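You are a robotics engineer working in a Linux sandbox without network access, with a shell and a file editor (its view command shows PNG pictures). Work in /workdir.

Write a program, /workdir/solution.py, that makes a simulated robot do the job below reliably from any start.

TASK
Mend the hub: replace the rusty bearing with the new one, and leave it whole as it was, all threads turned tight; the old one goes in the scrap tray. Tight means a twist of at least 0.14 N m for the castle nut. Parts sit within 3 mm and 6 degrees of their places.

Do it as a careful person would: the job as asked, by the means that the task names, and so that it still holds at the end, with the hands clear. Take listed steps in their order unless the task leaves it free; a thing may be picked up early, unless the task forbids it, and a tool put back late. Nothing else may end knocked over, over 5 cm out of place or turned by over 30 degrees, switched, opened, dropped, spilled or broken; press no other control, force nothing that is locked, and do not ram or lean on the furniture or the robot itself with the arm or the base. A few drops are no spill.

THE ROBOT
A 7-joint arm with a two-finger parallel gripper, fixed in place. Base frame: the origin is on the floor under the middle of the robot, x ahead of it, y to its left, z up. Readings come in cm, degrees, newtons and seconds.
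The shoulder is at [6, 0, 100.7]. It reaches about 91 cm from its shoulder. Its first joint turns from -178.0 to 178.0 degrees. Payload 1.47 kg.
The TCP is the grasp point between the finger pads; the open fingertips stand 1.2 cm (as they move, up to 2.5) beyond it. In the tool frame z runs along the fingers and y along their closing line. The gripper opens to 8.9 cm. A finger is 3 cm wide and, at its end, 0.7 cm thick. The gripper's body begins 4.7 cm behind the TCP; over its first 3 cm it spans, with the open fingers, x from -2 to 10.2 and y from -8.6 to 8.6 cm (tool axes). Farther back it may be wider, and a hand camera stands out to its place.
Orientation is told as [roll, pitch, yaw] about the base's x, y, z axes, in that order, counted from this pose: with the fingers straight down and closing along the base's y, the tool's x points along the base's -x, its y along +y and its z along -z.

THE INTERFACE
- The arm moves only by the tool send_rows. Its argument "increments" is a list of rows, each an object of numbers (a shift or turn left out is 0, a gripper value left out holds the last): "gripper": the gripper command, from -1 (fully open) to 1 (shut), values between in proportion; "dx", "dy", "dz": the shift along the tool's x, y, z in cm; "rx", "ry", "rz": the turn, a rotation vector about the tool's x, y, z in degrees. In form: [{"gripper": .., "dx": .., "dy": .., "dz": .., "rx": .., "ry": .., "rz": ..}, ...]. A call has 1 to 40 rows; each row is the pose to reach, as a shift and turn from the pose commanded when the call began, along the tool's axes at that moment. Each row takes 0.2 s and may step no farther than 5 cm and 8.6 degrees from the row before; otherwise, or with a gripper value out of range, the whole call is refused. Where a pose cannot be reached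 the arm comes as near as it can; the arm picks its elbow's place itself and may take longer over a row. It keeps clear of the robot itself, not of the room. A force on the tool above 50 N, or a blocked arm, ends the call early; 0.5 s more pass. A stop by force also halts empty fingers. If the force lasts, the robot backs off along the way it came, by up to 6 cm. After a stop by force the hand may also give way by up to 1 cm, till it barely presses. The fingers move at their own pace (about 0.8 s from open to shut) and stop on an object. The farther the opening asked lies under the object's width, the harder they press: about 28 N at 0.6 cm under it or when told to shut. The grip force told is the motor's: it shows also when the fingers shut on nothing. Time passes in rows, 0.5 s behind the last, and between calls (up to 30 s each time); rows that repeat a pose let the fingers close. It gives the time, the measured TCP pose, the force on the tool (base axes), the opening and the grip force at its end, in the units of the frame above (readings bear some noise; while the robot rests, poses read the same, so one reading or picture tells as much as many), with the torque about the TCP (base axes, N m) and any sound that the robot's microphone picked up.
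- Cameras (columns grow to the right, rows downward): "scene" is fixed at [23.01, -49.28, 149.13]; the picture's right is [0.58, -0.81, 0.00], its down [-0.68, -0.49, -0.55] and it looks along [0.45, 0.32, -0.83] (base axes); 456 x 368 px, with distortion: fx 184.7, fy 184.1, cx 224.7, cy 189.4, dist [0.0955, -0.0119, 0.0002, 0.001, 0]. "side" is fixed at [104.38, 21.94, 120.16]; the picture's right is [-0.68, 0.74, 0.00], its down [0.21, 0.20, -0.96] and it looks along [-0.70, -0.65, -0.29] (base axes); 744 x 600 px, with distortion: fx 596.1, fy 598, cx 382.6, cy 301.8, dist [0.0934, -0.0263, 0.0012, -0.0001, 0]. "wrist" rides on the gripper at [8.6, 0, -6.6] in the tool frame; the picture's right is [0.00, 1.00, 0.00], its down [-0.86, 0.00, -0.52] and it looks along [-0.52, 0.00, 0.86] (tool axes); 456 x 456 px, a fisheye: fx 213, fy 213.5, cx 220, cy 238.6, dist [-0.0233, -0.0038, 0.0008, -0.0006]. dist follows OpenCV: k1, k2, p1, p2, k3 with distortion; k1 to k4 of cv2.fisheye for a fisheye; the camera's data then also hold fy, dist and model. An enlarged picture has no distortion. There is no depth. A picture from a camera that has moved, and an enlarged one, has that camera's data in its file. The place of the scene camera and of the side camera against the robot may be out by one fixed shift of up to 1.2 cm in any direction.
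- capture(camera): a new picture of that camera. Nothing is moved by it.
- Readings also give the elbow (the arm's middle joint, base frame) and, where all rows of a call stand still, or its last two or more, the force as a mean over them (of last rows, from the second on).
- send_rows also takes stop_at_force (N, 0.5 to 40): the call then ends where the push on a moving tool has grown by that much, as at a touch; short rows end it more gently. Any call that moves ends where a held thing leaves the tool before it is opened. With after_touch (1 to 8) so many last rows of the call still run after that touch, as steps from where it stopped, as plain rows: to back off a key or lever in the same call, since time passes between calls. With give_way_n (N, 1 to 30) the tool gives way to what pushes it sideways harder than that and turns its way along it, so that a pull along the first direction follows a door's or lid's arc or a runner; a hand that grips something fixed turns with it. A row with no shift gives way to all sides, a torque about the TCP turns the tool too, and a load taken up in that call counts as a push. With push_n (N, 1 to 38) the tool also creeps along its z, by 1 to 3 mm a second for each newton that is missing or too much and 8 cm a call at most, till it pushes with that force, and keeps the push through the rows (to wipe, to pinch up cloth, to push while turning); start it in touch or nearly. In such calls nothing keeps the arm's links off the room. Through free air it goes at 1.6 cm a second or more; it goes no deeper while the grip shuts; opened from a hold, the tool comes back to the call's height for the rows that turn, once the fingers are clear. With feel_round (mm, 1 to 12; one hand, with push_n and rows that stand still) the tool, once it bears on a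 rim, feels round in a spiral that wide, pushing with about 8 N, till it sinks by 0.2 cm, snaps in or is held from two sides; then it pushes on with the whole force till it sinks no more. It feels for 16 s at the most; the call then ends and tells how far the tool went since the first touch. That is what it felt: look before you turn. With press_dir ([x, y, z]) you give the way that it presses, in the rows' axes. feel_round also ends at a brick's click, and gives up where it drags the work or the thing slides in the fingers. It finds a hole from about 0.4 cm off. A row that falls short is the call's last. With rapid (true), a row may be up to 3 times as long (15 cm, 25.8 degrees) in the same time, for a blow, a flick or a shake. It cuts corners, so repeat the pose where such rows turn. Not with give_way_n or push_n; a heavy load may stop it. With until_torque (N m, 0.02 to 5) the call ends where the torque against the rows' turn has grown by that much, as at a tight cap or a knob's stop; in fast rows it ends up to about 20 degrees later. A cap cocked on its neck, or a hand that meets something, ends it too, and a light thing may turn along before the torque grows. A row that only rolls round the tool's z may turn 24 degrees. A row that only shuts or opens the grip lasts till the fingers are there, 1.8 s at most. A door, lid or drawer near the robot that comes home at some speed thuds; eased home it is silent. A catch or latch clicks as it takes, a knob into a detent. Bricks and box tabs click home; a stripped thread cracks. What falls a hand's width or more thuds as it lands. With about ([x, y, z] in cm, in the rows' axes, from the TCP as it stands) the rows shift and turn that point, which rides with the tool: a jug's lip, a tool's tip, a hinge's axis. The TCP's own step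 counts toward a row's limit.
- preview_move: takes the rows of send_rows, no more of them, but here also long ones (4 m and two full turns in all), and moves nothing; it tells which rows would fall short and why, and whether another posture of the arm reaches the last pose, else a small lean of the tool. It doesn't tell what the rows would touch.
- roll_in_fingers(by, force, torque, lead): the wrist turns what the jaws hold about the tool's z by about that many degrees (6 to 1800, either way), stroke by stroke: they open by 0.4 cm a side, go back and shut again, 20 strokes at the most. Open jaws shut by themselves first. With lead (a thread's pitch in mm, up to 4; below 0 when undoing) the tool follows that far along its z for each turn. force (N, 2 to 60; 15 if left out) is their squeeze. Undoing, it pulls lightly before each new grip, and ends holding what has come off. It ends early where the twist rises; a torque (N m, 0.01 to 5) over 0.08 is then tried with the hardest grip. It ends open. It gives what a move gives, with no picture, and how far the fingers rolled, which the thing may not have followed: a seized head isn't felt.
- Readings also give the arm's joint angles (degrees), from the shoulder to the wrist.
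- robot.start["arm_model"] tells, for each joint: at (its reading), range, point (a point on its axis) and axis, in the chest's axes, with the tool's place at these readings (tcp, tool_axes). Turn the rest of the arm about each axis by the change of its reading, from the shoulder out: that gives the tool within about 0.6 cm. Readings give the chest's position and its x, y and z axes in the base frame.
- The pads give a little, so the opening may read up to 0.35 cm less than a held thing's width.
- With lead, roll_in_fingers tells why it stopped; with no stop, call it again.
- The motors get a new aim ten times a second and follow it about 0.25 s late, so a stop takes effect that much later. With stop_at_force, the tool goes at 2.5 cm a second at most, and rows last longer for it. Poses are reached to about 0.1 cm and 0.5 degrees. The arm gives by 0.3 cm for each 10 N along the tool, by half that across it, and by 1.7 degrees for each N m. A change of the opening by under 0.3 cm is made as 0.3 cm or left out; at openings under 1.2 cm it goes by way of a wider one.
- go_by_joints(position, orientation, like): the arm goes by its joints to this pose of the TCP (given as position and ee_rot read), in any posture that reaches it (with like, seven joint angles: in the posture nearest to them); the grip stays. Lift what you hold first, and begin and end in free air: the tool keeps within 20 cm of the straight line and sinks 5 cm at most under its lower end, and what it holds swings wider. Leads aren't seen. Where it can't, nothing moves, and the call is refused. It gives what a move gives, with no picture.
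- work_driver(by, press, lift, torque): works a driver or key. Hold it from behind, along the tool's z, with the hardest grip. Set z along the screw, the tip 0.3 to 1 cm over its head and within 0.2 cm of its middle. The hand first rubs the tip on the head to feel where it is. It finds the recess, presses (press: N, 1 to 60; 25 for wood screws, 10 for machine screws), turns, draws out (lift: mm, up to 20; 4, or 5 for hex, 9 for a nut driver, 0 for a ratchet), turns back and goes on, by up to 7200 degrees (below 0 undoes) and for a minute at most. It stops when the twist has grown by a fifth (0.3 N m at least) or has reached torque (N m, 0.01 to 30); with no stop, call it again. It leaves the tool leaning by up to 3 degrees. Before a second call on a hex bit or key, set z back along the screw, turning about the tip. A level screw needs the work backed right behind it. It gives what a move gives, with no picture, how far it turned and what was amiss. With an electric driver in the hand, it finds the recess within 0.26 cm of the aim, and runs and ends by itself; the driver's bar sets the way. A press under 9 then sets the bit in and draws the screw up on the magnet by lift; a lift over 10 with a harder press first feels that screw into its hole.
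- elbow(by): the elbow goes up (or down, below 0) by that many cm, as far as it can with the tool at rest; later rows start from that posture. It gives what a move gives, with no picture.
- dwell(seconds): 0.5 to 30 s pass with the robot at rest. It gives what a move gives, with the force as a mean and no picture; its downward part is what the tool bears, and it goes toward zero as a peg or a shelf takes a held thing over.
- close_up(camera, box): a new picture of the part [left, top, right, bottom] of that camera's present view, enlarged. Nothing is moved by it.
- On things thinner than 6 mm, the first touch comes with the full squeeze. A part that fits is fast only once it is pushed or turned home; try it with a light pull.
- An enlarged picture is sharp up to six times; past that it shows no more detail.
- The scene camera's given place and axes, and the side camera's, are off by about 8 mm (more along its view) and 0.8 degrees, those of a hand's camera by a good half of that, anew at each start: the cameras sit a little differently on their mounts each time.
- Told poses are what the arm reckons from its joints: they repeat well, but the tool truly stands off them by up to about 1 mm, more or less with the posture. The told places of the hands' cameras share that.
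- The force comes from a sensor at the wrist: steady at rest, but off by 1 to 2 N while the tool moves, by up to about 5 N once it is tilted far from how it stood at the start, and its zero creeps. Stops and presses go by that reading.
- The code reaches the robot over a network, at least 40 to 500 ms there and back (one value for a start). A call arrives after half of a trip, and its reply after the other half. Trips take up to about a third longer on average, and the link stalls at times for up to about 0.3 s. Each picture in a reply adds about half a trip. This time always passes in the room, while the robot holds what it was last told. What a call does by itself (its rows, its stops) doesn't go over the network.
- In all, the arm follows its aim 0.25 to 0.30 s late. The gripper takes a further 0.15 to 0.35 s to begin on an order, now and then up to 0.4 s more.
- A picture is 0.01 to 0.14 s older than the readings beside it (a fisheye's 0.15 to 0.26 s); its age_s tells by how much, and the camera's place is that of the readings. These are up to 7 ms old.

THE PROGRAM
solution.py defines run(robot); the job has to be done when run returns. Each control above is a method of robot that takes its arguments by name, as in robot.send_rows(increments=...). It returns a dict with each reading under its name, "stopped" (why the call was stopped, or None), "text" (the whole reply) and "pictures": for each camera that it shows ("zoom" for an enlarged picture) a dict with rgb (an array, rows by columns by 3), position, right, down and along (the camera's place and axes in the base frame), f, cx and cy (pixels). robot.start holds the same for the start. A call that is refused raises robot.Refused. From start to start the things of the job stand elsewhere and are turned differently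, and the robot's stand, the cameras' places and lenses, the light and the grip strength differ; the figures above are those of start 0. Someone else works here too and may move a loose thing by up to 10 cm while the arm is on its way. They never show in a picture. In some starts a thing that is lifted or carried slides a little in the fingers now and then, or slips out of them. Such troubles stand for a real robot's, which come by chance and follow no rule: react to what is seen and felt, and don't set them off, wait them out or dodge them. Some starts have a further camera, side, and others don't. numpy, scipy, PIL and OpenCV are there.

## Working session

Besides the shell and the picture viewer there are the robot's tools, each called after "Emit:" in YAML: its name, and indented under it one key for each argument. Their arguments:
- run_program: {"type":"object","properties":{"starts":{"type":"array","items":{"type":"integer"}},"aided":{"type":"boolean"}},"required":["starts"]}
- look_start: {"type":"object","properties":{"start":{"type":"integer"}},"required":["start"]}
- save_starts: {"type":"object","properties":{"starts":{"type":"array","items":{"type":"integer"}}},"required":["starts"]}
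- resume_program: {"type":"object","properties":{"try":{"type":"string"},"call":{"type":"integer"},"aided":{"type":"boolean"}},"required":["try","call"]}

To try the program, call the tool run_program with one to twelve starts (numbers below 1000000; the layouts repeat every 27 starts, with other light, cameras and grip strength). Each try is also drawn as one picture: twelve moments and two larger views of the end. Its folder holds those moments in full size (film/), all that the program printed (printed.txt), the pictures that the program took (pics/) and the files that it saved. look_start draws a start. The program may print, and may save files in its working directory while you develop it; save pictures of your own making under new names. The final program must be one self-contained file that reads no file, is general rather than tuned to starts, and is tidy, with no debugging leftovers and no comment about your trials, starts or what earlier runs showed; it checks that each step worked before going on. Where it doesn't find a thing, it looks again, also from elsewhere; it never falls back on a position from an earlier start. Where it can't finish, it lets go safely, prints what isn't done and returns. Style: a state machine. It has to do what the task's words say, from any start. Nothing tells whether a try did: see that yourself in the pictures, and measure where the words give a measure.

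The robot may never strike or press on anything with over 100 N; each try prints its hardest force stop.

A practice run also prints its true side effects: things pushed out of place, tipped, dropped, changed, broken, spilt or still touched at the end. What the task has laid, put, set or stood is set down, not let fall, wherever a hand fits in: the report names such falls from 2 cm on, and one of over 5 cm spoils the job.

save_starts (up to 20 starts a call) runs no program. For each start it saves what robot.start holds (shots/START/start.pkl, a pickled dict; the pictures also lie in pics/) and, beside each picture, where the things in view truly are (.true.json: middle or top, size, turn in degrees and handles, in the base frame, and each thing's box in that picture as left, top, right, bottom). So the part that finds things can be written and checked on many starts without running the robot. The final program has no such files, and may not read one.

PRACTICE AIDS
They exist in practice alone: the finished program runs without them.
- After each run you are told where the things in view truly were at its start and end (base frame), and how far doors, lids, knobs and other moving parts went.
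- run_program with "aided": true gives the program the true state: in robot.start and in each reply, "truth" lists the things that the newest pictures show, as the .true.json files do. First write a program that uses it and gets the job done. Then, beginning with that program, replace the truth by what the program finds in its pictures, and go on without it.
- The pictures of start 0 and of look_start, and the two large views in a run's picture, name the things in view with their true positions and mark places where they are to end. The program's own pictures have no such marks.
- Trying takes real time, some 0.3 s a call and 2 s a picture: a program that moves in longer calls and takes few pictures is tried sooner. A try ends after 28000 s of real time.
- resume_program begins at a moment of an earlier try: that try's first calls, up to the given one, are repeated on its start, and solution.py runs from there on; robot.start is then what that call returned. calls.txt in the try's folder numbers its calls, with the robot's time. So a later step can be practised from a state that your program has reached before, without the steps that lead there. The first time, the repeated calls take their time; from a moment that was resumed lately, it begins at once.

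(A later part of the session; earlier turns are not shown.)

```bash
cd /workdir; cat dev/lg.sh; cat dev/pr.sh; ls runs/075_start149; grep -n "STATE\|PRINT\|calibrate\|foot" runs/075_start149/log.txt | cut -c1-220 | head -80
```

```text
#!/bin/bash
# lg.sh run from-regex to-regex [exclude]
awk -v a="$2" -v b="$3" '$0~a{p=1} p{print} p&&$0~b&&!($0~a){exit}' /workdir/runs/$1/log.txt | grep -Ev "${4:-^  send}" | sed -E 's/true tilt/tt/; s/np.float64//g; s/([0-9]\.[0-9]{3})[0-9]+/\1/g; s/ j \[[^]]*\]//; s/ +/ /g' | cut -c1-${W:-170}
#!/bin/bash
# pr.sh run k before after [exclude]: lines round the k-th PRINT
n=$(grep -n PRINT /workdir/runs/$1/log.txt | sed -n "$2p" | cut -d: -f1)
a=$((n-$3)); [ $a -lt 1 ] && a=1
sed -n "$a,$((n+$4))p" /workdir/runs/$1/log.txt | grep -Ev "${5:-xxxx}" | sed -E 's/true tilt/tt/; s/np.float64//g; s/([0-9]\.[0-9]{2})[0-9]+/\1/g; s/ mF \[[^]]*\]//; s/ T \[[^]]*\]//; s/ miss.*//; s/ ff [0-9.]*//; s/\(1 is at the shoulder\)//; s/ +/ /g' | ( [ -n "$J" ] && sed -E 's/ F \[[^]]*\]//' || sed -E 's/ j \[[^]]*\]//' ) | cut -c1-${W:-170} | uniq
calls.txt
film
film.png
log.txt
pics
printed.txt
shots.pkl
solution.py
1:STATE find_hub t 1.3
6: > calibrate t 7.2
33:   foot [ 69.25 -26.55  73.89] heading -44.477003888286696 mount [-0.13  0.62  0.09 -0.16  0.13 -0.29]
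34:STATE map_bench t 41.9
94:STATE take_cap_off t 77.1
141:STATE take_nut_off t 144.1
153:   foot [ 69.27 -26.58  73.89] heading -44.477003888286696 mount [-0.13  0.62  0.09 -0.16  0.13 -0.29]
202:STATE take_hub_off t 393.9
209:   foot [ 69.28 -26.57  73.89] heading -44.477003888286696 mount [-0.13  0.62  0.09 -0.16  0.13 -0.29]
249:STATE scrap_old_bearing t 449.8
260:   foot [ 69.58 -27.02  73.89] heading -44.477003888286696 mount [-0.13  0.62  0.09 -0.16  0.13 -0.29]
306:STATE seat_new_bearing t 528.1
310:   foot [ 69.52 -27.05  73.89] heading -44.477003888286696 mount [-0.13  0.62  0.09 -0.16  0.13 -0.29]
405:PRINT Trouble with seating the new bearing: the new bearing is not on its seat
406:STATE recover the new bearing is not on its seat t 648.3
414:STATE seat_new_bearing t 659.0
```

```bash
cd /workdir; tail -90 runs/075_start149/log.txt | cut -c1-230
```

```text
    fit check_grasp brg s 0.568 [ 69.42 -26.95  79.88] moved [-0.    0.   -0.01] tilt 1 yaw 78  #54
    fit check_grasp brg s 0.568 [ 69.42 -26.95  79.89] moved [-0.    0.   -0.01] tilt 1 yaw 78  #54
    fit check_grasp brg s 0.571 [ 69.41 -26.94  79.89] moved [-0.01  0.01 -0.  ] tilt 1 yaw 78  #54
    fit see_through_bore spindle s 0.441 [ 69.53 -26.93  73.89] moved [0.01 0.03 0.  ] tilt 0 yaw 0  #54
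  send 2  t: 605.5 p [68.83,-26.37,82.85] r [0.3,51.8,135.8] F [-0.3,0.3,-0.6] T [0.01,0.01,0.01] w 4.46 ff 22.6 j [-11.9,36.7,-12.7,100.2,-109.1,13.1,129.6]  miss [-0.07 -0.01  0.04]
  send 4  t: 607.4 p [68.85,-26.38,82.78] r [0.3,51.8,135.8] F [-0.4,0.3,-0.4] mF [-0.4,0.28,-0.38] T [0.02,0.02,0.01] w 4.46 ff 23.0 j [-12.0,36.8,-12.7,100.2,-109.2,13.2,129.7]  miss [-0.05 -0.02 -0.03]
  send 4  t: 609.0 p [68.94,-26.37,82.73] r [-0.7,52.1,135.0] F [-1.7,-0.3,-0.7] mF [-1.49,-0.08,-0.64] T [-0.04,-0.03,0.03] w 4.46 ff 22.2 j [-12.2,36.9,-12.4,99.9,-110.6,13.2,131.4]  miss [ 0.04 -0.01 -0.08]
  send 4  t: 610.7 p [68.95,-26.35,82.83] r [0.1,52.2,135.6] F [-0.6,0.1,-0.5] mF [-0.64,0.12,-0.47] T [0.02,-0.02,0.04] w 4.46 ff 23.0 j [-12.0,36.8,-12.5,100.1,-110.2,13.5,130.7]  miss [0.05 0.01 0.02]
  send 10 6.0 t: 613.5 p [68.93,-26.39,81.63] r [0.1,52.2,135.6] F [-0.4,0.6,-0.5] T [0.0,0.0,-0.01] w 4.46 ff 22.5 j [-12.4,38.3,-11.8,99.4,-112.7,14.1,133.4]  miss [ 0.03 -0.03  0.02]
    fit check_grasp brg s 0.468 [ 69.57 -26.97  78.79] moved [0.02 0.02 0.15] tilt 0 yaw 78  #55
    fit check_grasp brg s 0.538 [ 69.54 -26.95  78.61] moved [-0.04  0.02 -0.18] tilt 0 yaw 78  #55
    fit check_grasp brg s 0.536 [ 69.54 -26.95  78.62] moved [0.   0.   0.01] tilt 0 yaw 78  #55
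    fit check_grasp brg s 0.521 [ 69.47 -26.88  78.66] moved [-0.07  0.08  0.05] tilt 5 yaw 78  #55
    fit see_through_bore spindle s 0.414 [ 69.54 -26.9   73.89] moved [0.01 0.05 0.  ] tilt 0 yaw 0  #55
  send 2  t: 616.7 p [68.93,-26.41,81.69] r [0.1,52.2,135.6] F [-0.3,0.6,-0.5] T [0.0,0.02,-0.03] w 4.46 ff 22.7 j [-12.4,38.2,-11.9,99.5,-112.6,14.1,133.2]  miss [ 0.01 -0.01  0.05]
  send 4  t: 618.4 p [68.95,-26.4,81.65] r [0.4,51.8,135.9] F [-0.4,0.5,-0.4] mF [-0.41,0.5,-0.46] T [0.0,0.0,0.0] w 4.46 ff 22.7 j [-12.3,38.3,-12.1,99.4,-111.0,13.7,131.6]  miss [0.03 0.   0.01]
  send 2 7.0 t: 619.6 p [68.96,-26.4,81.54] r [0.4,51.8,135.9] F [-0.3,0.5,-0.6] T [-0.01,0.0,-0.01] w 4.46 ff 22.9 j [-12.4,38.4,-12.0,99.3,-111.3,13.8,131.9]  miss [0.04 0.   0.  ]
  send 15 6.0 t: 622.8 p [68.94,-26.38,80.43] r [0.1,51.9,135.6] F [-0.6,0.4,0.7] T [0.0,0.0,-0.01] w 4.46 ff 22.4 j [-12.9,39.7,-11.1,98.7,-114.1,14.5,134.9] stopped in row 12: TOUCH 
    fit check_grasp brg s 0.400 [ 69.53 -26.94  77.34] moved [-0.   -0.   -0.07] tilt 1 yaw 78  #56
    fit check_grasp brg s 0.403 [ 69.5  -26.94  77.27] moved [-0.04 -0.   -0.07] tilt 1 yaw 78  #56
    fit check_grasp brg s 0.404 [ 69.5  -26.94  77.26] moved [-0.04 -0.01 -0.08] tilt 1 yaw 78  #56
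    fit check_grasp brg s 0.446 [ 69.45 -26.89  77.29] moved [-0.08  0.04 -0.05] tilt 3 yaw 78  #56
 < descend 0.0203053034192493
 > release t 624.2
  send 3  t: 626.6 p [68.95,-26.37,80.43] r [0.1,51.9,135.6] F [-0.3,0.3,0.3] mF [-0.38,0.38,0.45] T [0.0,0.0,0.01] w 5.8 ff 0.1 j [-12.9,39.7,-11.1,98.7,-114.1,14.5,134.9]  miss [0.01 0.01 0.  ]
  send 7  t: 628.8 p [68.91,-26.43,87.37] r [0.2,51.8,135.6] F [-0.3,0.6,0.4] T [-0.03,0.0,-0.02] w 5.8 ff 0.1 j [-12.0,31.3,-13.1,102.6,-98.2,12.3,117.2]  miss [-0.03 -0.05 -0.06]
 > go_home t 628.8
  send 3  t: 630.2 p [68.86,-26.4,91.86] r [0.2,51.7,135.6] F [-0.6,0.3,0.2] T [-0.01,-0.04,0.03] w 5.8 ff 0.0 j [-12.8,26.0,-12.1,104.9,-86.3,12.9,103.5]  miss [-0.08 -0.02 -0.03]
  send 12  t: 633.5 p [51.67,-9.53,107.84] r [-0.2,51.6,135.4] F [-0.4,0.2,0.1] T [-0.01,-0.03,0.02] w 5.8 ff 0.0 j [0.4,-26.4,-1.9,140.6,-59.2,39.3,81.9]  miss [-0.01  0.01 -0.05]
  go_b 0  t: 635.6 p [51.73,-9.51,107.88] r [0.1,19.9,135.6] F [-0.5,0.5,0.6] T [-0.04,-0.04,0.0] w 5.8 ff 0.0 j [-39.5,-17.5,28.8,119.9,-3.1,58.9,35.0]  
 > look_from_above new bearing Pose[ 69.52 -27.05  77.29] t 635.6
  send 12  t: 640.1 p [70.78,-28.28,91.9] r [0.1,0.5,135.6] F [-0.5,0.5,0.6] T [-0.07,-0.07,0.0] w 5.8 ff 0.1 j [-20.7,64.2,-11.6,26.2,10.2,89.6,18.6]  miss [-0.16  0.17  0.01]
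    fit fit_turned brg s 0.234 [ 69.61 -26.95  76.78] moved [ 0.1   0.1  -0.52] tilt 0 yaw 78  #57
  preview: would fall short: row 1 (row 1: the arm is stretched; short by 2.4 cm and 80.0 degrees; another posture of the arm reaches the last pose)
  send 17  t: 646.8 p [68.39,-28.75,91.91] r [0.0,0.1,55.6] F [-0.5,0.4,0.1] T [-0.06,-0.08,0.01] w 5.8 ff 0.1 j [-18.4,51.4,-13.7,49.5,10.8,80.1,95.5]  miss [ 0.01 -0.05  0.02]
    fit fit_turned brg s 0.176 [ 69.35 -26.94  76.02] moved [-0.17  0.11 -1.28] tilt 0 yaw 78  #58
PRINT Trouble with seating the new bearing: the new bearing is not on its seat
STATE recover the new bearing is not on its seat t 648.3
 > let_go t 648.3
  send 3  t: 650.6 p [68.39,-28.75,91.91] r [0.0,0.1,55.7] F [-0.6,0.3,0.2] mF [-0.63,0.28,0.16] T [-0.04,-0.09,0.01] w 6.98 ff 0.0 j [-18.4,51.4,-13.7,49.5,10.8,80.1,95.5]  miss [ 0.01 -0.05  0.02]
  send 2  t: 651.9 p [68.39,-28.75,91.91] r [0.0,0.1,55.7] F [-0.7,0.1,0.1] mF [-0.66,0.28,0.13] T [-0.02,-0.1,0.01] w 6.98 ff 0.2 j [-18.4,51.4,-13.7,49.5,10.8,80.1,95.5]  miss [ 0.01 -0.05  0.02]
 > go_home t 651.9
  send 2  t: 653.1 p [68.39,-28.75,91.91] r [0.0,0.1,55.7] F [-0.7,0.2,0.2] mF [-0.68,0.3,0.14] T [-0.03,-0.1,0.01] w 6.98 ff 0.1 j [-18.4,51.4,-13.7,49.5,10.8,80.1,95.5]  miss [ 0.01 -0.05  0.02]
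  send 12  t: 656.4 p [51.63,-9.57,107.95] r [0.0,0.1,55.6] F [-0.8,0.3,0.0] T [-0.03,-0.11,0.0] w 6.98 ff 0.1 j [0.8,-2.5,-12.3,101.2,-0.6,81.3,113.1]  miss [-0.05 -0.03  0.06]
  go_b 0  t: 659.0 p [51.68,-9.53,107.87] r [0.2,20.1,135.6] F [-0.4,0.3,0.5] T [-0.02,-0.04,0.01] w 6.98 ff 0.0 j [-38.8,-17.6,28.2,120.1,-3.5,58.8,35.3]  
STATE seat_new_bearing t 659.0
 > search new bearing t 659.0
 > look_from_above new bearing Pose[ 69.52 -27.05  77.59] t 659.0
  send 12  t: 663.1 p [70.79,-28.28,91.81] r [-0.3,0.3,135.5] F [-0.7,0.1,0.1] T [-0.02,-0.11,0.0] w 6.98 ff 0.1 j [-26.1,67.3,13.9,20.7,-12.6,92.2,23.2]  miss [-0.15  0.17 -0.08]
    fit fit_turned brg s 0.329 [ 69.48 -27.09  78.44] moved [-0.04 -0.04  0.84] tilt 0 yaw 0  #59
  preview: would fall short: row 1 (row 1: the arm is stretched; short by 2.5 cm and 80.0 degrees; another posture of the arm reaches the last pose)
  preview: would fall short: row 1 (row 1: the arm is stretched; short by 2.4 cm and 80.0 degrees; another posture of the arm reaches the last pose)
  preview: would fall short: row 1 (row 1: joint 4 at its end (1 is at the shoulder); short by 14.9 cm and 32.0 degrees; another posture of the arm reaches the last pose)
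  preview: would fall short: row 1 (row 1: joint 4 at its end (1 is at the shoulder); short by 14.0 cm and 63.0 degrees; another posture of the arm reaches the last pose)
  preview: would fall short: row 1 (row 1: joint 4 at its end (1 is at the shoulder); short by 12.0 cm and 54.0 degrees; another posture of the arm reaches the last pose)
 > survey t 664.5
  preview: would fall short: row 1 (row 1: joint 4 at its end (1 is at the shoulder); short by 24.7 cm and 44.0 degrees; another posture of the arm reaches the last pose)
  preview: would fall short: row 1 (row 1: joint 4 at its end (1 is at the shoulder); short by 27.0 cm and 9.0 degrees; another posture of the arm reaches the last pose)
  preview: would fall short: row 1 (row 1: joint 4 at its end (1 is at the shoulder); short by 27.9 cm and 50.0 degrees; another posture of the arm reaches the last pose)
  preview: would fall short: row 1 (row 1: joint 4 at its end (1 is at the shoulder); short by 13.2 cm and 17.0 degrees; another posture of the arm reaches the last pose)
Traceback (most recent call last):
  File "solution.py", line 2026, in run
    try: job.run()
         ~~~~~~~^^
  File "solution.py", line 1756, in run
    state = getattr(self, state)()
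  File "solution.py", line 1996, in g
    r = f(self, *a, **k)
  File "solution.py", line 1852, in seat_new_bearing
    self.put_on(self.site.new_bearing, FOOT_TILT)
    ~~~~~~~~~~~^^^^^^^^^^^^^^^^^^^^^^^^^^^^^^^^^^
  File "solution.py", line 1787, in put_on
    site.search(part)
    ~~~~~~~~~~~^^^^^^
  File "solution.py", line 1996, in g
    r = f(self, *a, **k)
  File "solution.py", line 1234, in search
    self.survey()
    ~~~~~~~~~~~^^
  File "solution.py", line 1996, in g
    r = f(self, *a, **k)
  File "solution.py", line 1085, in survey
    self.bench_rgb = np.median(np.vstack([v.sample(v.rgb, near)[v.shows(near)] for v in self.views]), 0)
                               ~~~~~~~~~^^^^^^^^^^^^^^^^^^^^^^^^^^^^^^^^^^^^^^^^^^^^^^^^^^^^^^^^^^^^
ValueError: need at least one array to concatenate

END rss 167 t 664.5 cpu 21 views 60
```

```bash
cd /workdir; cat dev/show.py; python dev/show.py 075_start149 52-59; bash dev/pr.sh 075_start20 1 22 60 '^  send' 
```

```text
import sys,pickle,cv2,numpy as np
# show.py run list-of-numbers|a-b|map
d=pickle.load(open(f'/workdir/runs/{sys.argv[1]}/shots.pkl','rb'))
ims=[]
for a in sys.argv[2:]:
    if a=='map':
        h=d['heights']; ims.append(cv2.resize(cv2.applyColorMap(np.clip(h[::-1,::-1]*18+(h[::-1,::-1]>0)*20,0,255).astype(np.uint8),cv2.COLORMAP_TURBO),(300,300),interpolation=cv2.INTER_NEAREST)); continue
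    r=range(int(a.split('-')[0]),int(a.split('-')[-1])+1)
    ims+=[cv2.resize(cv2.imdecode(np.frombuffer(d['ims'][i],np.uint8),1),(300,300)) for i in r if i<len(d['ims'])]
n=min(5,len(ims))
while len(ims)%n: ims.append(np.zeros_like(ims[0]))
cv2.imwrite('/workdir/pics/s.png',np.vstack([np.hstack(ims[i:i+n]) for i in range(0,len(ims),n)]))
 fit see_through_bore spindle s 0.41 [62.65 20.49 73.86] moved [-0.01 0.02 0. ] tilt 0 yaw 0 #56
 fit check_grasp brg s 0.36 [62.68 20.48 77.08] moved [ 0. 0.02 -0.13] tilt 1 yaw -26 #57
 fit check_grasp brg s 0.39 [62.73 20.5 77.27] moved [0.05 0.01 0.19] tilt 1 yaw -26 #57
 fit check_grasp brg s 0.41 [62.72 20.5 77.18] moved [-0.01 0. -0.09] tilt 1 yaw -26 #57
 fit check_grasp brg s 0.43 [62.91 20.49 77.18] moved [ 0.19 -0.01 -0. ] tilt 9 yaw -27 #57
 < descend -0.10
 > release t 698.7
 > go_home t 703.8
 go_b 0 t: 713.7 p [37.71,20.06,107.91] r [-0.2,20.2,179.9] F [-0.5,0.0,0.3] w 5.85 
 > look_from_above new bearing Pose[62.7 20.07 77.26] t 713.7
 fit fit_turned brg s 0.59 [62.7 20.01 76.72] moved [ 0. -0.06 -0.53] tilt 0 yaw -26 #58
PRINT Trouble with seating the new bearing: the new bearing is not on its seat
STATE recover the new bearing is not on its seat t 718.8
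 > let_go t 718.8
 > go_home t 722.6
 go_b 0 t: 729.2 p [37.68,20.05,107.8] r [0.0,20.0,179.9] F [-0.5,-0.1,0.3] w 7.05 
STATE seat_new_bearing t 729.2
 > see_axis 52.0 t 729.2
 fit best spindle s 0.46 [62.9 19.99 73.86] moved [ 0.2 -0.08 0. ] tilt 0 yaw 0 #59
 foot [62.7 20.07 73.86] heading -0.05 mount [ 0.04 -0.17 -0.75 -0.26 0.1 0.02]
 > pick new bearing 52.0 t 733.5
 > straddle new bearing 52.0 t 733.5
 > see_axis 52.0 t 733.5
 > go_home t 733.5
 go_b 0 t: 740.0 p [37.72,20.09,107.85] r [0.1,19.9,-179.8] F [-0.2,0.0,0.6] w 7.05 
 fit best spindle s 0.49 [62.9 19.99 73.86] moved [ 0.19 -0.07 0. ] tilt 0 yaw 0 #60
 foot [62.8 20.03 73.86] heading -0.05 mount [ 0.04 -0.17 -0.75 -0.26 0.1 0.02]
 > choose_way new bearing 52.0 t 744.4
 < choose_way Way(heading=(-0.05), tilt=52.0, spare=1.6)
 fit fit_turned brg s 0.23 [62.8 20.07 76.8 ] moved [0. 0.04 0.08] tilt 0 yaw -26 #61
 > search new bearing t 751.6
 > look_from_above new bearing Pose[62.8 20.03 77.56] t 751.6
 fit fit_turned brg s 0.65 [62.8 19.88 76.86] moved [-0. -0.15 -0.7 ] tilt 0 yaw 0 #62
 > choose_way new bearing 52.0 t 759.2
 < choose_way Way(heading=(-0.05), tilt=52.0, spare=1.6)
 fit fit_turned brg s 0.22 [62.8 19.97 76.74] moved [-0. -0.06 -0.12] tilt 0 yaw 0 #63
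 > search new bearing t 768.2
 > look_from_above new bearing Pose[62.8 20.03 77.56] t 768.2
 fit fit_turned brg s 0.65 [62.8 19.89 76.87] moved [-0. -0.13 -0.68] tilt 0 yaw 0 #64
 > choose_way new bearing 52.0 t 775.8
 < choose_way Way(heading=(-0.05), tilt=52.0, spare=1.6)
 fit fit_turned brg s 0.23 [62.8 19.97 76.72] moved [-0. -0.06 -0.15] tilt 0 yaw 0 #65
 > search new bearing t 784.9
 > look_from_above new bearing Pose[62.8 20.03 77.56] t 784.9
 fit fit_turned brg s 0.66 [62.8 19.88 76.89] moved [-0. -0.15 -0.67] tilt 0 yaw 0 #66
 > choose_way new bearing 52.0 t 792.4
 < choose_way Way(heading=(-0.05), tilt=52.0, spare=1.6)
 fit fit_turned brg s 0.23 [62.8 19.93 76.63] moved [-0. -0.1 -0.26] tilt 0 yaw 0 #67
 > search new bearing t 801.6
 > look_from_above new bearing Pose[62.8 20.03 77.56] t 801.6
```

View /workdir/pics/s.png

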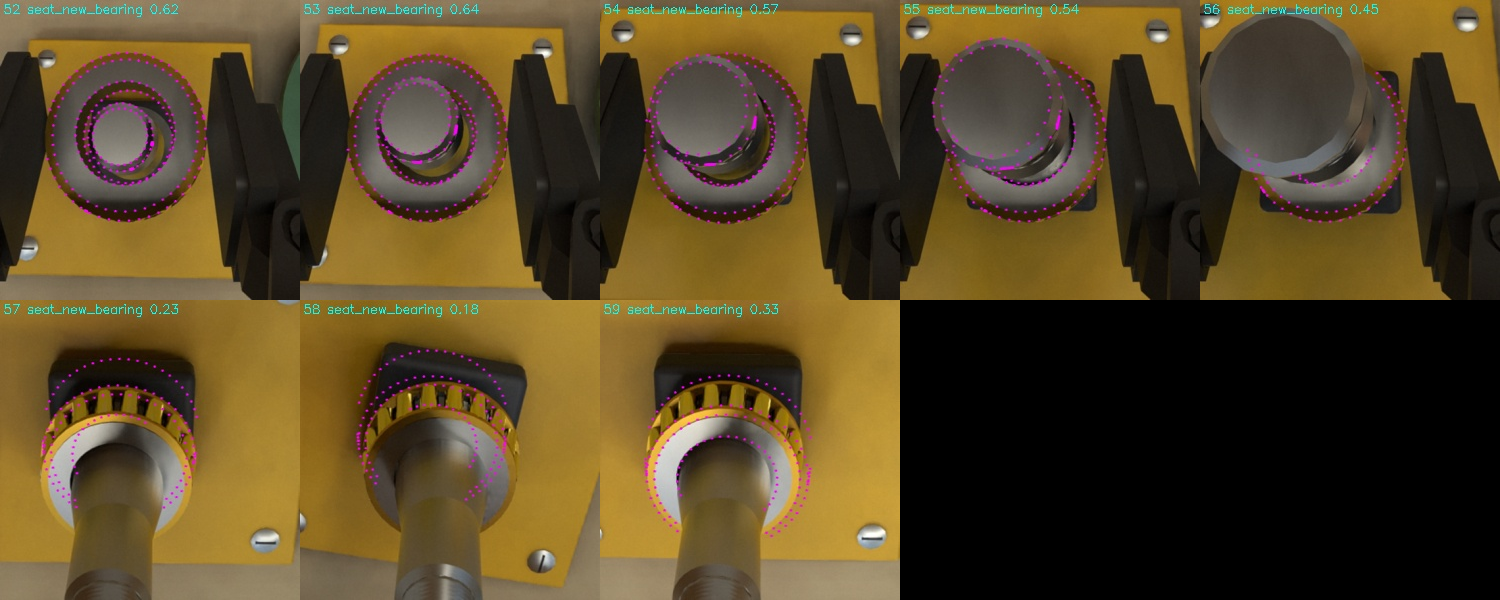

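```bash
cd /workdir; grep -n "PRINT\|choose_way Way\|drag" runs/075_start16/log.txt | sed -E 's/np.float64//g; s/([0-9]\.[0-9]{2})[0-9]+/\1/g' | cut -c1-150; bash dev/pr.sh 075_start16 1 14 40 '^  send|preview' | cut -c1-150
```

```text
98: < choose_way Way(heading=(-44.83), tilt=0, spare=1.6)
154: < choose_way Way(heading=(315.01), tilt=0, spare=1.6)
186:PRINT Trouble with unscrewing the castle nut: the part slipped out of the fingers
249: < choose_way Way(heading=(130.91), tilt=0.0, spare=1.6)
308: < choose_way Way(heading=(-44.83), tilt=0, spare=1.6)
360: < choose_way Way(heading=(-44.83), tilt=52.0, spare=1.6)
417: < choose_way Way(heading=(255.16), tilt=52.0, spare=1.6)
441:PRINT Trouble with seating the new bearing: the part slipped out of the fingers
508: < choose_way Way(heading=(0.16), tilt=52.0, spare=1.6)
599: < choose_way Way(heading=(-44.73), tilt=0.0, spare=1.6)
702: < choose_way Way(heading=(-44.30), tilt=0.0, spare=1.6)
839: < choose_way Way(heading=(328.08), tilt=45, spare=1.6)
848:PRINT Trouble with putting the castle nut back: the fingers were stopped above the castle nut
874: < choose_way Way(heading=(327.90), tilt=45, spare=1.6)
882:PRINT Trouble with putting the castle nut back: the fingers were stopped above the castle nut
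902:PRINT Trouble with putting the castle nut back: a pose is out of reach
928: < choose_way Way(heading=(268.77), tilt=45, spare=1.6)
935:PRINT Trouble with putting the castle nut back: the fingers were stopped above the castle nut
964: < choose_way Way(heading=(329.66), tilt=45, spare=1.6)
970:PRINT Trouble with putting the castle nut back: the fingers were stopped above the castle nut
990:PRINT Trouble with putting the castle nut back: a pose is out of reach
1021: < choose_way Way(heading=(269.77), tilt=45, spare=1.6)
1028:PRINT Trouble with putting the castle nut back: the fingers were stopped above the castle nut
1058: < choose_way Way(heading=(327.05), tilt=25, spare=1.6)
1103: < choose_way Way(heading=(315.65), tilt=0.0, spare=1.6)
1154: < choose_way Way(heading=(314.56), tilt=0, spare=1.6)
1178: < choose_way Way(heading=(-44.83), tilt=0.0, spare=1.6)
1247:PRINT The hub is mended.
 fit check_grasp nut s 0.21 [ 62.31 -40.93 88.29] moved [ 0.02 0.02 -0.44] tilt 1 yaw 157 #29
 fit check_grasp nut s 0.24 [ 62.38 -41.02 88.19] moved [ 0.07 -0.09 -0.11] tilt 1 yaw 157 #29
 fit check_grasp nut s 0.24 [ 62.39 -41.03 88.16] moved [ 0.08 -0.1 -0.13] tilt 1 yaw 157 #29
 fit check_grasp nut s 0.27 [ 62.41 -41.05 88.15] moved [ 0.09 -0.12 -0.15] tilt 3 yaw 157 #29
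 fit check_grasp nut s 0.24 [ 62.31 -40.93 88.69] moved [-0. -0. 0.09] tilt 1 yaw 157 #30
 fit check_grasp nut s 0.28 [ 62.37 -41.01 88.59] moved [ 0.06 -0.08 -0.1 ] tilt 1 yaw 157 #30
 fit check_grasp nut s 0.28 [ 62.37 -41.01 88.58] moved [ 0.06 -0.09 -0.11] tilt 1 yaw 157 #30
 fit check_grasp nut s 0.29 [ 62.4 -41.06 88.52] moved [ 0.1 -0.13 -0.17] tilt 3 yaw 157 #30
 > choose_place [40] -1 0.0 t 367.3
 < choose_place (array([ 40.88, -16.96, 74.13]), -44.83)
 > descend [ 40.88 -16.96 74.13] -44.83 [1] t 367.3
PRINT Trouble with unscrewing the castle nut: the part slipped out of the fingers
STATE recover the part slipped out of the fingers t 372.2
 > let_go t 372.2
 > go_home t 376.5
 go_b 0 t: 383.4 p [44.57,-23.39,108.17] r [0.1,19.9,135.3] F [0.8,-0.2,-0.8] w 2.31 
STATE take_nut_off t 383.4
 > pick castle nut 0.0 t 383.4
 > straddle castle nut 0.0 t 383.4
 > search castle nut t 383.4
 > examine castle nut [ 54.38 -31.96 74.13] t 383.4
 fit best nut s 0.24 [ 55.34 -33.22 74.02] moved [ 0.96 -1.26 -0.11] tilt 0 yaw 42 #31
 fit best nut s 0.11 [ 55.58 -33.52 74.03] moved [ 0.97 -1.32 -0.65] tilt 25 yaw 165 #31
 fit best nut s 0.08 [ 55.62 -32.96 74.37] moved [ 0.78 -1.38 -0.69] tilt 50 yaw -137 #31
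 fit best nut s 0.08 [ 55.92 -33.46 75.15] moved [ 1.17 -0.87 -0.1 ] tilt 68 yaw 121 #31
 fit best nut s 0.08 [ 55.62 -33.55 75.15] moved [ 0.64 -1.08 -0.35] tilt 83 yaw -136 #31
 fit best nut s 0.11 [ 56.26 -32.48 75.77] moved [ 1.27 -1.03 0.25] tilt 90 yaw -50 #31
 fit best nut s 0.09 [ 55.93 -34.22 75.19] moved [ 1.16 -1.57 -0.44] tilt 97 yaw -138 #31
 fit best nut s 0.11 [ 55.76 -32.43 75.47] moved [ 1.02 -1.09 -0.32] tilt 114 yaw 13 #31
 fit best nut s 0.11 [ 55.86 -32.83 75.46] moved [ 1.08 -1.26 -0.59] tilt 135 yaw 39 #31
 fit best nut s 0.14 [ 55.58 -33.02 76.03] moved [ 0.99 -1.27 0.01] tilt 158 yaw 41 #31
 fit best nut s 0.13 [ 55.57 -33.03 75.71] moved [ 1.19 -1.06 -0. ] tilt 180 yaw -138 #31
 fit examine nut s 0.28 [ 55.34 -33.22 73.92] moved [-0. 0. -0.22] tilt 1 yaw 41 #31
 fit examine nut s 0.19 [ 55.51 -33.37 74.06] moved [-0.07 0.15 -0.63] tilt 10 yaw 163 #31
 fit examine nut s 0.06 [ 55.96 -32.9 74.54] moved [ 0.34 0.06 -0.52] tilt 48 yaw -132 #31
 fit examine nut s 0.07 [ 55.77 -33.53 74.91] moved [-0.14 -0.06 -0.33] tilt 75 yaw 99 #31
 fit examine nut s 0.10 [ 55.77 -33.76 75.19] moved [ 0.14 -0.21 -0.3 ] tilt 84 yaw -152 #31
 fit examine nut s 0.12 [ 56.22 -32.44 75.66] moved [-0.04 0.04 -0.11] tilt 90 yaw -48 #31
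 fit examine nut s 0.11 [ 55.75 -33.72 74.96] moved [-0.18 0.49 -0.67] tilt 111 yaw -108 #31
 fit examine nut s 0.12 [ 55.72 -32.42 75.41] moved [-0.04 0.01 -0.38] tilt 116 yaw 22 #31
 fit examine nut s 0.11 [ 55.72 -32.9 75.82] moved [-0.14 -0.07 -0.22] tilt 144 yaw 41 #31
 fit examine nut s 0.15 [ 55.55 -33.03 76.05] moved [-0.03 -0.01 0.02] tilt 161 yaw 45 #31
 fit examine nut s 0.27 [ 55.32 -33.22 75.01] moved [-0.25 -0.2 -0.71] tilt 179 yaw -139 #31
 fit examine nut s 0.28 [ 55.33 -33.22 73.92] moved [-0. -0. -0.22] tilt 0 yaw 41 #31
 fit examine nut s 0.18 [ 55.4 -33.36 74.15] moved [-0.1 0. -0.22] tilt 7 yaw 162 #31
 fit examine nut s 0.06 [ 55.92 -32.74 74.8 ] moved [-0.04 0.16 -0.25] tilt 48 yaw -139 #31
```

```bash
cd /workdir; sed -n '225,300p;826,905p;1050,1104p' runs/075_start16/log.txt | grep -v "fit examine\|fit best nut\|check_grasp" | sed -E 's/np.float64//g; s/([0-9]\.[0-9]{2})[0-9]+/\1/g; s/ mF \[[^]]*\]//; s/ T \[[^]]*\]//; s/ miss.*//; s/ ff [0-9.]*//; s/ +/ /g' | cut -c1-170 | grep -v "^ send [0-9]* t" | head -120
```

```text
 < examine True
 > choose_way castle nut 0.0 t 393.6
 < choose_way Way(heading=(130.91), tilt=0.0, spare=1.6)
 send 18 7 t: 417.0 p [55.4,-33.2,83.92] r [0.0,-0.2,-49.1] F [0.3,-0.5,-0.5] w 4.03 j [-39.3,31.7,6.5,95.4,-4.3,53.0,-162.1] 
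 send 14 4 t: 428.2 p [55.32,-33.2,77.92] r [-0.1,-0.2,-48.4] F [0.6,-0.6,-0.6] w 4.03 j [-39.3,37.2,6.3,97.2,-5.5,45.7,-162.1] 
 send 8 3 t: 430.6 p [55.34,-33.1,76.91] r [0.0,-0.2,-48.4] F [0.7,-0.4,-0.6] w 4.03 j [-39.2,38.2,6.2,97.4,-5.6,44.5,-161.9] 
 > lift t 435.6
 > choose_place [40] 0 0.0 t 441.7
 < choose_place (array([ 40.88, -16.96, 74.13]), -44.83)
 > descend [ 40.88 -16.96 74.13] -44.83 [1] t 441.7
 send 2 4.0 t: 453.1 p [41.07,-17.04,81.79] r [0.2,0.2,135.3] F [0.8,-0.5,-1.1] w 2.41 j [-13.7,0.1,-12.1,144.8,-0.5,35.0,19.3] 
 send 10 3.0 t: 455.9 p [41.08,-17.06,80.6] r [0.2,0.2,135.3] F [0.4,-0.3,-1.0] w 2.41 j [-13.7,2.0,-12.1,145.2,0.3,32.8,18.7] 
 send 6 4.0 t: 465.3 p [41.03,-17.09,78.39] r [-0.4,-0.1,135.3] F [0.7,-0.2,-1.0] w 2.41 j [-13.9,5.7,-11.9,145.6,3.4,28.8,16.0] 
 send 15 3.0 t: 468.4 p [41.06,-17.06,76.91] r [-0.4,-0.1,135.3] F [0.3,-0.5,-1.1] w 2.41 j [-14.1,8.4,-11.4,145.7,4.8,26.1,14.9] stopped in row 12: TOUCH 
 < descend -0.24
 > release t 469.7
STATE take_hub_off t 475.3
 > pick hub 0.0 t 475.3
 < examine True
 > see_axis t 1056.2
 > go_home t 1056.2
 go_b 0 t: 1082.5 p [44.56,-23.34,108.11] r [0.0,20.2,134.8] F [0.8,-0.5,-1.0] w 3.8 j [-10.1,-21.5,-15.7,125.0,-14.7,57.3,25.3] 
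 fit best spindle s 0.56 [ 62.3 -40.96 74.13] moved [-0. 0.01 0. ] tilt 0 yaw 0 #99
 foot [ 62.3 -40.97 74.13] heading -44.83 mount [-0.42 -0.04 0.38 0.11 0.08 -0.69]
 > pick castle nut 0.0 t 1086.3
 > straddle castle nut 0.0 t 1086.3
 > choose_way castle nut 0.0 t 1086.3
 < choose_way Way(heading=(328.08), tilt=45, spare=1.6)
 send 17 7 t: 1094.2 p [63.92,-52.3,84.15] r [0.0,44.9,148.5] F [0.8,0.1,-0.7] w 4.12 j [-46.1,50.4,8.2,82.8,34.5,3.6,-45.5] 
 send 13 4 t: 1105.1 p [63.76,-52.52,79.3] r [-0.1,44.8,147.6] F [0.4,0.2,-0.4] w 4.12 j [-48.2,56.6,11.8,80.6,33.9,-0.8,-47.4] stopped in row 12: TOUCH 
PRINT Trouble with putting the castle nut back: the fingers were stopped above the castle nut
STATE recover the fingers were stopped above the castle nut t 1105.1
 > let_go t 1105.1
 > go_home t 1110.0
 go_b 0 t: 1116.6 p [44.54,-23.4,108.14] r [0.2,20.2,135.1] F [0.5,0.3,-0.6] w 5.31 j [-9.9,-21.5,-15.9,124.9,-14.8,57.4,25.1] 
STATE start_nut t 1116.6
 > see_axis t 1116.6
 fit best spindle s 0.56 [ 62.28 -40.98 74.13] moved [-0.02 -0.01 0. ] tilt 0 yaw 0 #101
 foot [ 62.3 -40.97 74.13] heading -44.83 mount [-0.42 -0.04 0.38 0.11 0.08 -0.69]
 > pick castle nut 0.0 t 1120.6
 > straddle castle nut 0.0 t 1120.6
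 > choose_way castle nut 0.0 t 1120.6
 preview: would fall short: row 1, 2 (row 1: the arm is stretched; short by 9.6 cm and 34.0 degrees; no clear posture reaches the last pose from here)
 preview: would fall short: row 1, 2 (row 1: the arm is stretched; short by 9.6 cm and 6.0 degrees; no clear posture reaches the last pose from here)
 preview: would fall short: row 1, 2 (row 1: the arm is stretched; short by 9.6 cm and 23.0 degrees; no clear posture reaches the last pose from here)
 preview: would fall short: row 1, 2 (row 1: the arm is stretched; short by 9.4 cm and 49.0 degrees; no clear posture reaches the last pose from here)
 preview: would fall short: row 1, 2 (row 1: the arm is stretched; short by 9.6 cm and 78.0 degrees; no clear posture reaches the last pose from here)
 preview: would fall short: row 1, 2 (row 1: the arm is stretched; short by 4.7 cm and 17.0 degrees; no clear posture reaches the last pose from here; it does with the to
 preview: would fall short: row 1, 2 (row 1: the arm is stretched; short by 9.6 cm and 62.0 degrees; no clear posture reaches the last pose from here)
 preview: would fall short: row 1, 2 (row 1: the arm is stretched; short by 2.2 cm and 9.0 degrees; no clear posture reaches the last pose from here; it does with the too
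 preview: would fall short: row 1, 2 (row 1: the arm is stretched; short by 2.1 cm and 5.0 degrees; no clear posture reaches the last pose from here; it does with the too
 < choose_way Way(heading=(327.90), tilt=45, spare=1.6)
 send 17 7 t: 1130.3 p [63.85,-52.32,84.09] r [-0.6,44.9,147.7] F [0.5,0.3,-0.3] w 3.99 j [-46.3,50.4,8.4,82.8,34.5,3.6,-45.1] 
 send 13 4 t: 1139.7 p [63.7,-52.6,79.15] r [-0.4,45.2,148.2] F [0.3,0.2,-1.1] w 3.99 j [-49.9,57.1,14.0,80.5,33.6,-1.1,-49.2] stopped in row 13: TOUCH 
PRINT Trouble with putting the castle nut back: the fingers were stopped above the castle nut
STATE recover the fingers were stopped above the castle nut t 1139.7
 > let_go t 1139.7
 > go_home t 1144.6
 go_b 0 t: 1151.2 p [44.57,-23.37,108.21] r [-0.1,20.0,135.1] F [0.9,0.3,-0.7] w 5.21 j [-10.2,-21.4,-15.8,124.7,-14.3,57.5,24.7] 
STATE start_nut t 1151.2
 > see_axis t 1151.2
 fit best spindle s 0.57 [ 62.29 -40.97 74.13] moved [-0.01 -0. 0. ] tilt 0 yaw 0 #103
 foot [ 62.3 -40.97 74.13] heading -44.83 mount [-0.42 -0.04 0.38 0.11 0.08 -0.69]
 preview: would fall short: row 1, 2 (row 1: the arm is stretched; short by 9.4 cm and 0.0 degrees; no clear posture reaches the last pose from here; it does with the too
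 preview: would fall short: row 1, 2 (row 1: the arm is stretched; short by 9.4 cm and 21.0 degrees; no clear posture reaches the last pose from here; it does with the to
 preview: would fall short: row 1, 2 (row 1: the arm is stretched; short by 9.4 cm and 21.0 degrees; no clear posture reaches the last pose from here; it does with the to
 preview: would fall short: row 1, 2 (row 1: the arm is stretched; short by 9.3 cm and 41.0 degrees; no clear posture reaches the last pose from here; it does with the to
 preview: would fall short: row 1, 2 (row 1: the arm is stretched; short by 9.3 cm and 41.0 degrees; no clear posture reaches the last pose from here; it does with the to
PRINT Trouble with putting the castle nut back: a pose is out of reach
STATE recover a pose is out of reach t 1158.8
 > let_go t 1158.8
 preview: would fall short: row 1, 2 (row 1: the arm is stretched; short by 4.6 cm and 16.0 degrees; no clear posture reaches the last pose from here; it does with the to
 preview: would fall short: row 1, 2 (row 1: the arm is stretched; short by 9.4 cm and 61.0 degrees; no clear posture reaches the last pose from here)
 preview: would fall short: row 1, 2 (row 1: the arm is stretched; short by 10.1 cm and 66.0 degrees; no clear posture reaches the last pose from here)
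 preview: would fall short: row 1, 2 (row 1: the arm is stretched; short by 9.3 cm and 50.0 degrees; no clear posture reaches the last pose from here)
 preview: would fall short: row 1, 2 (row 1: the arm is stretched; short by 2.2 cm and 6.0 degrees; no clear posture reaches the last pose from here; it does with the too
 preview: would fall short: row 1, 2 (row 1: the arm is stretched; short by 2.0 cm and 8.0 degrees; no clear posture reaches the last pose from here; it does with the too
 preview: would fall short: row 1, 2 (row 1: the arm is stretched; short by 13.0 cm and 108.0 degrees; no clear posture reaches the last pose from here)
 preview: would fall short: row 1, 2 (row 1: the arm is stretched; short by 10.9 cm and 70.0 degrees; no clear posture reaches the last pose from here)
 < choose_way Way(heading=(327.05), tilt=25, spare=1.6)
 send 17 7 t: 1298.8 p [64.46,-52.98,84.24] r [-0.1,24.9,147.2] F [0.4,0.0,-1.2] w 3.99 j [-36.4,58.8,-12.2,57.8,21.3,40.8,-21.1] 
 send 13 4 t: 1308.4 p [64.61,-53.02,78.28] r [0.2,25.3,148.2] F [0.4,0.5,-1.3] w 3.99 j [-37.1,64.3,-10.4,57.6,22.1,34.9,-23.3] 
 send 8 3 t: 1310.8 p [64.59,-53.04,77.25] r [0.2,25.3,148.2] F [0.3,0.0,-0.8] w 3.99 j [-37.3,65.5,-10.1,57.1,22.2,34.1,-23.4] 
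 > lift t 1317.6
 > choose_place [40] 27.0 0.0 t 1322.3
 < choose_place (array([ 49.88, -46.96, 74.13]), -44.83)
 > descend [ 49.88 -46.96 74.13] -44.83 [1] t 1322.3
 send 2 4.0 t: 1330.1 p [49.75,-46.7,82.26] r [0.2,27.0,134.9] F [0.7,-0.5,-1.3] w 2.41 j [-32.7,31.0,-13.1,111.8,26.4,12.0,-21.9] 
 send 10 3.0 t: 1332.8 p [49.75,-46.67,81.03] r [0.2,27.0,134.9] F [0.4,-0.2,-1.5] w 2.41 j [-33.7,32.5,-11.8,111.7,27.2,10.5,-22.7] 
 send 6 4.0 t: 1339.3 p [49.8,-46.79,78.72] r [0.2,27.0,135.4] F [0.2,0.0,-1.2] w 2.41 j [-35.1,35.6,-9.8,110.7,30.8,8.2,-26.6] 
 send 15 3.0 t: 1342.4 p [49.79,-46.82,77.27] r [0.2,26.9,135.4] F [0.8,0.1,-0.7] w 2.41 j [-36.4,37.5,-8.1,110.2,31.5,6.6,-27.6] stopped in row 12: TOUCH 
 < descend -0.29
 > release t 1343.8
 > pick castle nut 0.0 t 1349.4
 > straddle castle nut 0.0 t 1349.4
 > choose_way castle nut 0.0 t 1349.4
 < choose_way Way(heading=(315.65), tilt=0.0, spare=1.6)
```

```bash
cd /workdir; sed -n '690,828p' runs/075_start16/log.txt | grep -v "fit examine\|fit best nut\|preview" | sed -E 's/np.float64//g; s/([0-9]\.[0-9]{2})[0-9]+/\1/g; s/ mF \[[^]]*\]//; s/ T \[[^]]*\]//; s/ miss.*//; s/ ff [0-9.]*//; s/ j \[[^]]*\]//; s/ +/ /g' | cut -c1-150 | grep -v "^ send [0-9]* t" | head -70; python dev/show.py 075_start16 86-101
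```

```text
 fit look spindle s 0.59 [ 62.37 -41. 74.13] moved [ 0.08 -0.03 0. ] tilt 0 yaw 0 #82
 fit best lock s 0.55 [ 62.41 -41.05 85.37] moved [ 0.03 -0.05 0.04] tilt 0 yaw -11 #82
STATE start_nut t 902.9
 > see_axis t 902.9
 fit best spindle s 0.57 [ 62.31 -40.97 74.13] moved [0.01 0.01 0. ] tilt 0 yaw 0 #83
 foot [ 62.3 -40.97 74.13] heading -44.83 mount [-0.42 -0.04 0.38 0.11 0.08 -0.69]
 > pick castle nut 0.0 t 909.0
 > straddle castle nut 0.0 t 909.0
 > choose_way castle nut 0.0 t 909.0
 < choose_way Way(heading=(-44.30), tilt=0.0, spare=1.6)
 send 18 7 t: 916.8 p [41.04,-17.08,83.77] r [-0.3,0.1,135.8] F [1.0,-0.8,-1.1] w 3.96 
 send 14 4 t: 928.1 p [41.08,-17.07,77.96] r [0.0,0.4,135.8] F [0.9,-0.6,-0.7] w 3.96 
 send 8 3 t: 930.4 p [41.15,-17.12,76.96] r [0.0,0.4,135.8] F [0.0,-0.5,-0.8] w 3.96 
 > lift t 937.5
 fit check_grasp nut s 0.20 [ 41.01 -17.18 79.05] moved [-0.02 -0.02 -0.03] tilt 0 yaw -135 #85
 fit check_grasp nut s 0.32 [ 40.85 -17.02 78.83] moved [-0.17 0.16 -0.22] tilt 0 yaw -134 #85
 fit check_grasp nut s 0.32 [ 40.85 -17.03 78.83] moved [ 0. -0. 0.01] tilt 0 yaw -134 #85
 fit check_grasp nut s 0.32 [ 40.84 -17.01 78.82] moved [-0.01 0.01 -0.01] tilt 1 yaw -134 #85
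 fit check_grasp nut s 0.33 [ 40.94 -16.99 79.14] moved [-0.03 -0.03 0.01] tilt 0 yaw -134 #86
 fit check_grasp nut s 0.33 [ 40.94 -16.98 79.12] moved [-0.01 0.01 -0.01] tilt 0 yaw -134 #86
 fit check_grasp nut s 0.33 [ 40.95 -16.99 79.14] moved [ 0. -0. 0.01] tilt 0 yaw -134 #86
 fit check_grasp nut s 0.33 [ 40.94 -16.98 79.14] moved [-0. 0. 0.] tilt 0 yaw -134 #86
 > mount [ 62.3 -40.97 74.13] 12.4 t 943.6
 > descend [ 62.3 -40.97 86.53] -44.83 [1] (0, 0) t 943.6
 send 7 3.0 t: 955.0 p [62.42,-41.01,90.69] r [0.4,0.2,135.2] F [0.9,-0.6,-1.4] w 2.41 
 fit check_grasp nut s 0.29 [ 62.26 -40.9 87.71] moved [ 0.04 0.04 -0.04] tilt 0 yaw -134 #87
 fit check_grasp nut s 0.29 [ 62.28 -40.91 87.73] moved [ 0.02 -0.01 0.02] tilt 0 yaw -134 #87
 fit check_grasp nut s 0.29 [ 62.27 -40.91 87.73] moved [ 0.01 -0.01 0.01] tilt 0 yaw -134 #87
 fit check_grasp nut s 0.29 [ 62.27 -40.9 87.72] moved [ 0. -0.01 0.01] tilt 0 yaw -134 #87
 send 15 3.0 t: 965.1 p [62.43,-41.17,89.77] r [-0.1,0.3,134.7] F [-0.4,-0.2,-0.9] w 2.41 stopped in row 9: TOUCH 
 fit check_grasp nut s 0.25 [ 62.29 -41.05 86.89] moved [-0. -0. 0.09] tilt 0 yaw -135 #88
 fit check_grasp nut s 0.25 [ 62.32 -41.06 86.92] moved [ 0.03 -0.02 0.03] tilt 0 yaw -134 #88
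 fit check_grasp nut s 0.25 [ 62.3 -41.05 86.9 ] moved [ 0.01 -0.01 0.01] tilt 0 yaw -135 #88
 fit check_grasp nut s 0.25 [ 62.32 -41.06 86.91] moved [ 0.03 -0.02 0.03] tilt 0 yaw -134 #88
 < descend 0.38
 roll 0 t: 987.6 p [62.59,-41.16,89.45] r [0.1,0.4,154.8] F [0.0,-2.6,-0.8] w 1.25 fingers rolled: 160.0 strokes: 2 stopped: the grip shut on nothing 
 > release t 987.6
STATE tighten_nut t 991.1
 > look_from_above castle nut Pose[ 62.3 -40.97 85.98] t 991.1
 fit look spindle s 0.60 [ 62.35 -41.01 74.13] moved [ 0.05 -0.04 0. ] tilt 0 yaw 0 #89
 fit look spindle s 0.45 [ 62.22 -41.08 74.13] moved [-0.08 -0.11 0. ] tilt 0 yaw 0 #90
STATE start_nut t 1005.6
 > search castle nut t 1005.6
 > look_from_above castle nut Pose[ 62.3 -40.97 85.88] t 1005.6
 fit look spindle s 0.61 [ 62.34 -41.02 74.13] moved [ 0.04 -0.05 0. ] tilt 0 yaw 0 #91
 fit look spindle s 0.45 [ 62.23 -41.07 74.13] moved [-0.07 -0.1 0. ] tilt 0 yaw 0 #92
 > survey t 1024.7
 > see_tray [4] t 1044.6
 < see_tray True
 tray [ 31.88 -52.21 74.13] 135.0 None
 > likely_places castle nut black t 1044.6
 < likely_places [[64.9, -53.0, 74.5]]
 > examine castle nut [ 64.88 -52.96 74.53] t 1044.6
 < examine True
 > see_axis t 1056.2
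```

View /workdir/pics/s.png

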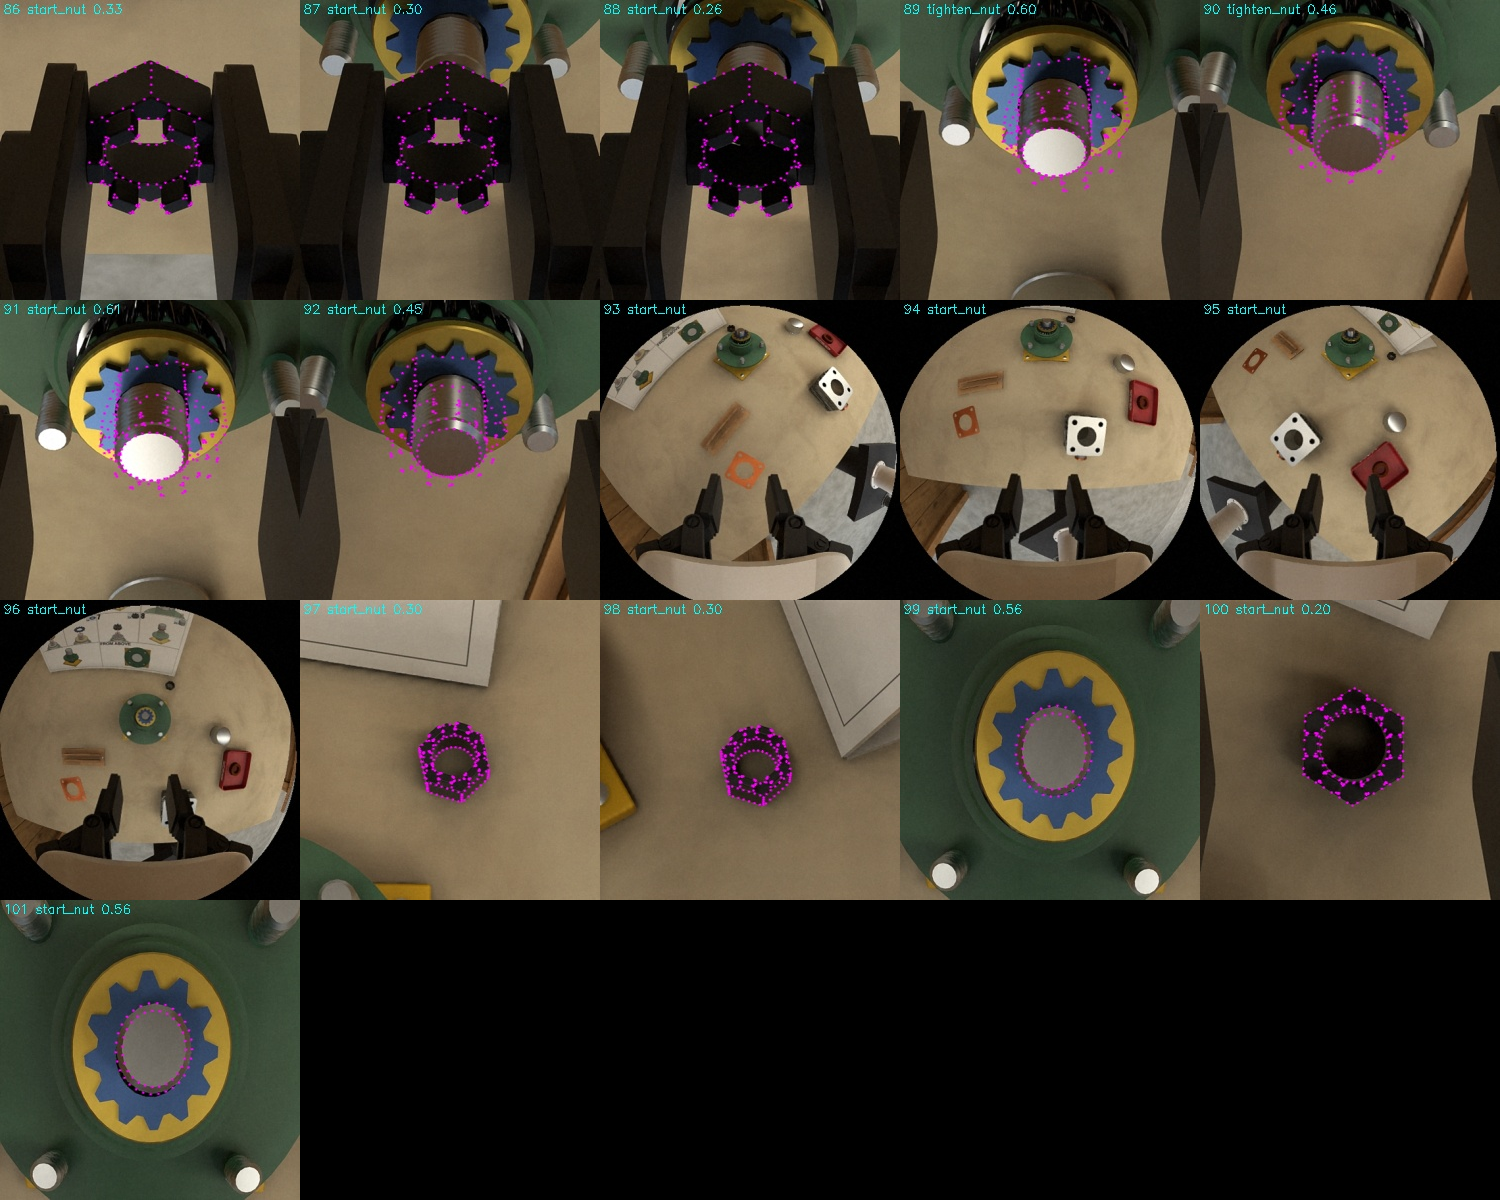

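```bash
cd /workdir; for f in runs/0{5,6,7}*/log.txt; do awk -v f=$f '/> mount .* 12.4 /{p=1} p&&/< descend/{d=d" "substr($3,1,5)} p&&/^  roll/{s=$0; sub(/.*fingers rolled/,"",s); print substr(f,6,14), d, substr(s,1,70); p=0; d=""}' $f; done | awk '{print $2, $3, $4, $5, $6,$7,$8,$9,$10,$11,$12,$13, $1}' | sort -n | awk '{printf "%s\n", $0}' | cut -c1-90 | (head -8; echo ...; tail -14); ls runs/0{5,6,7}*/log.txt | wc -l
```

```text
-0.29 : 360.0 strokes: 4        050_start119/l
-0.25 : 360.0 strokes: 4        050_start116/l
-0.24 : 360.0 strokes: 4        051_start16/lo
-0.23 : 360.0 strokes: 4        075_start16/lo
-0.20 : 360.0 strokes: 4        050_start118/l
-0.11 : 360.0 strokes: 3        050_start117/l
-0.10 -0.13 -0.11 : 360.0 strokes: 4      050_start121/l
-0.10 : 360.0 strokes: 4        050_start122/l
...
95
```

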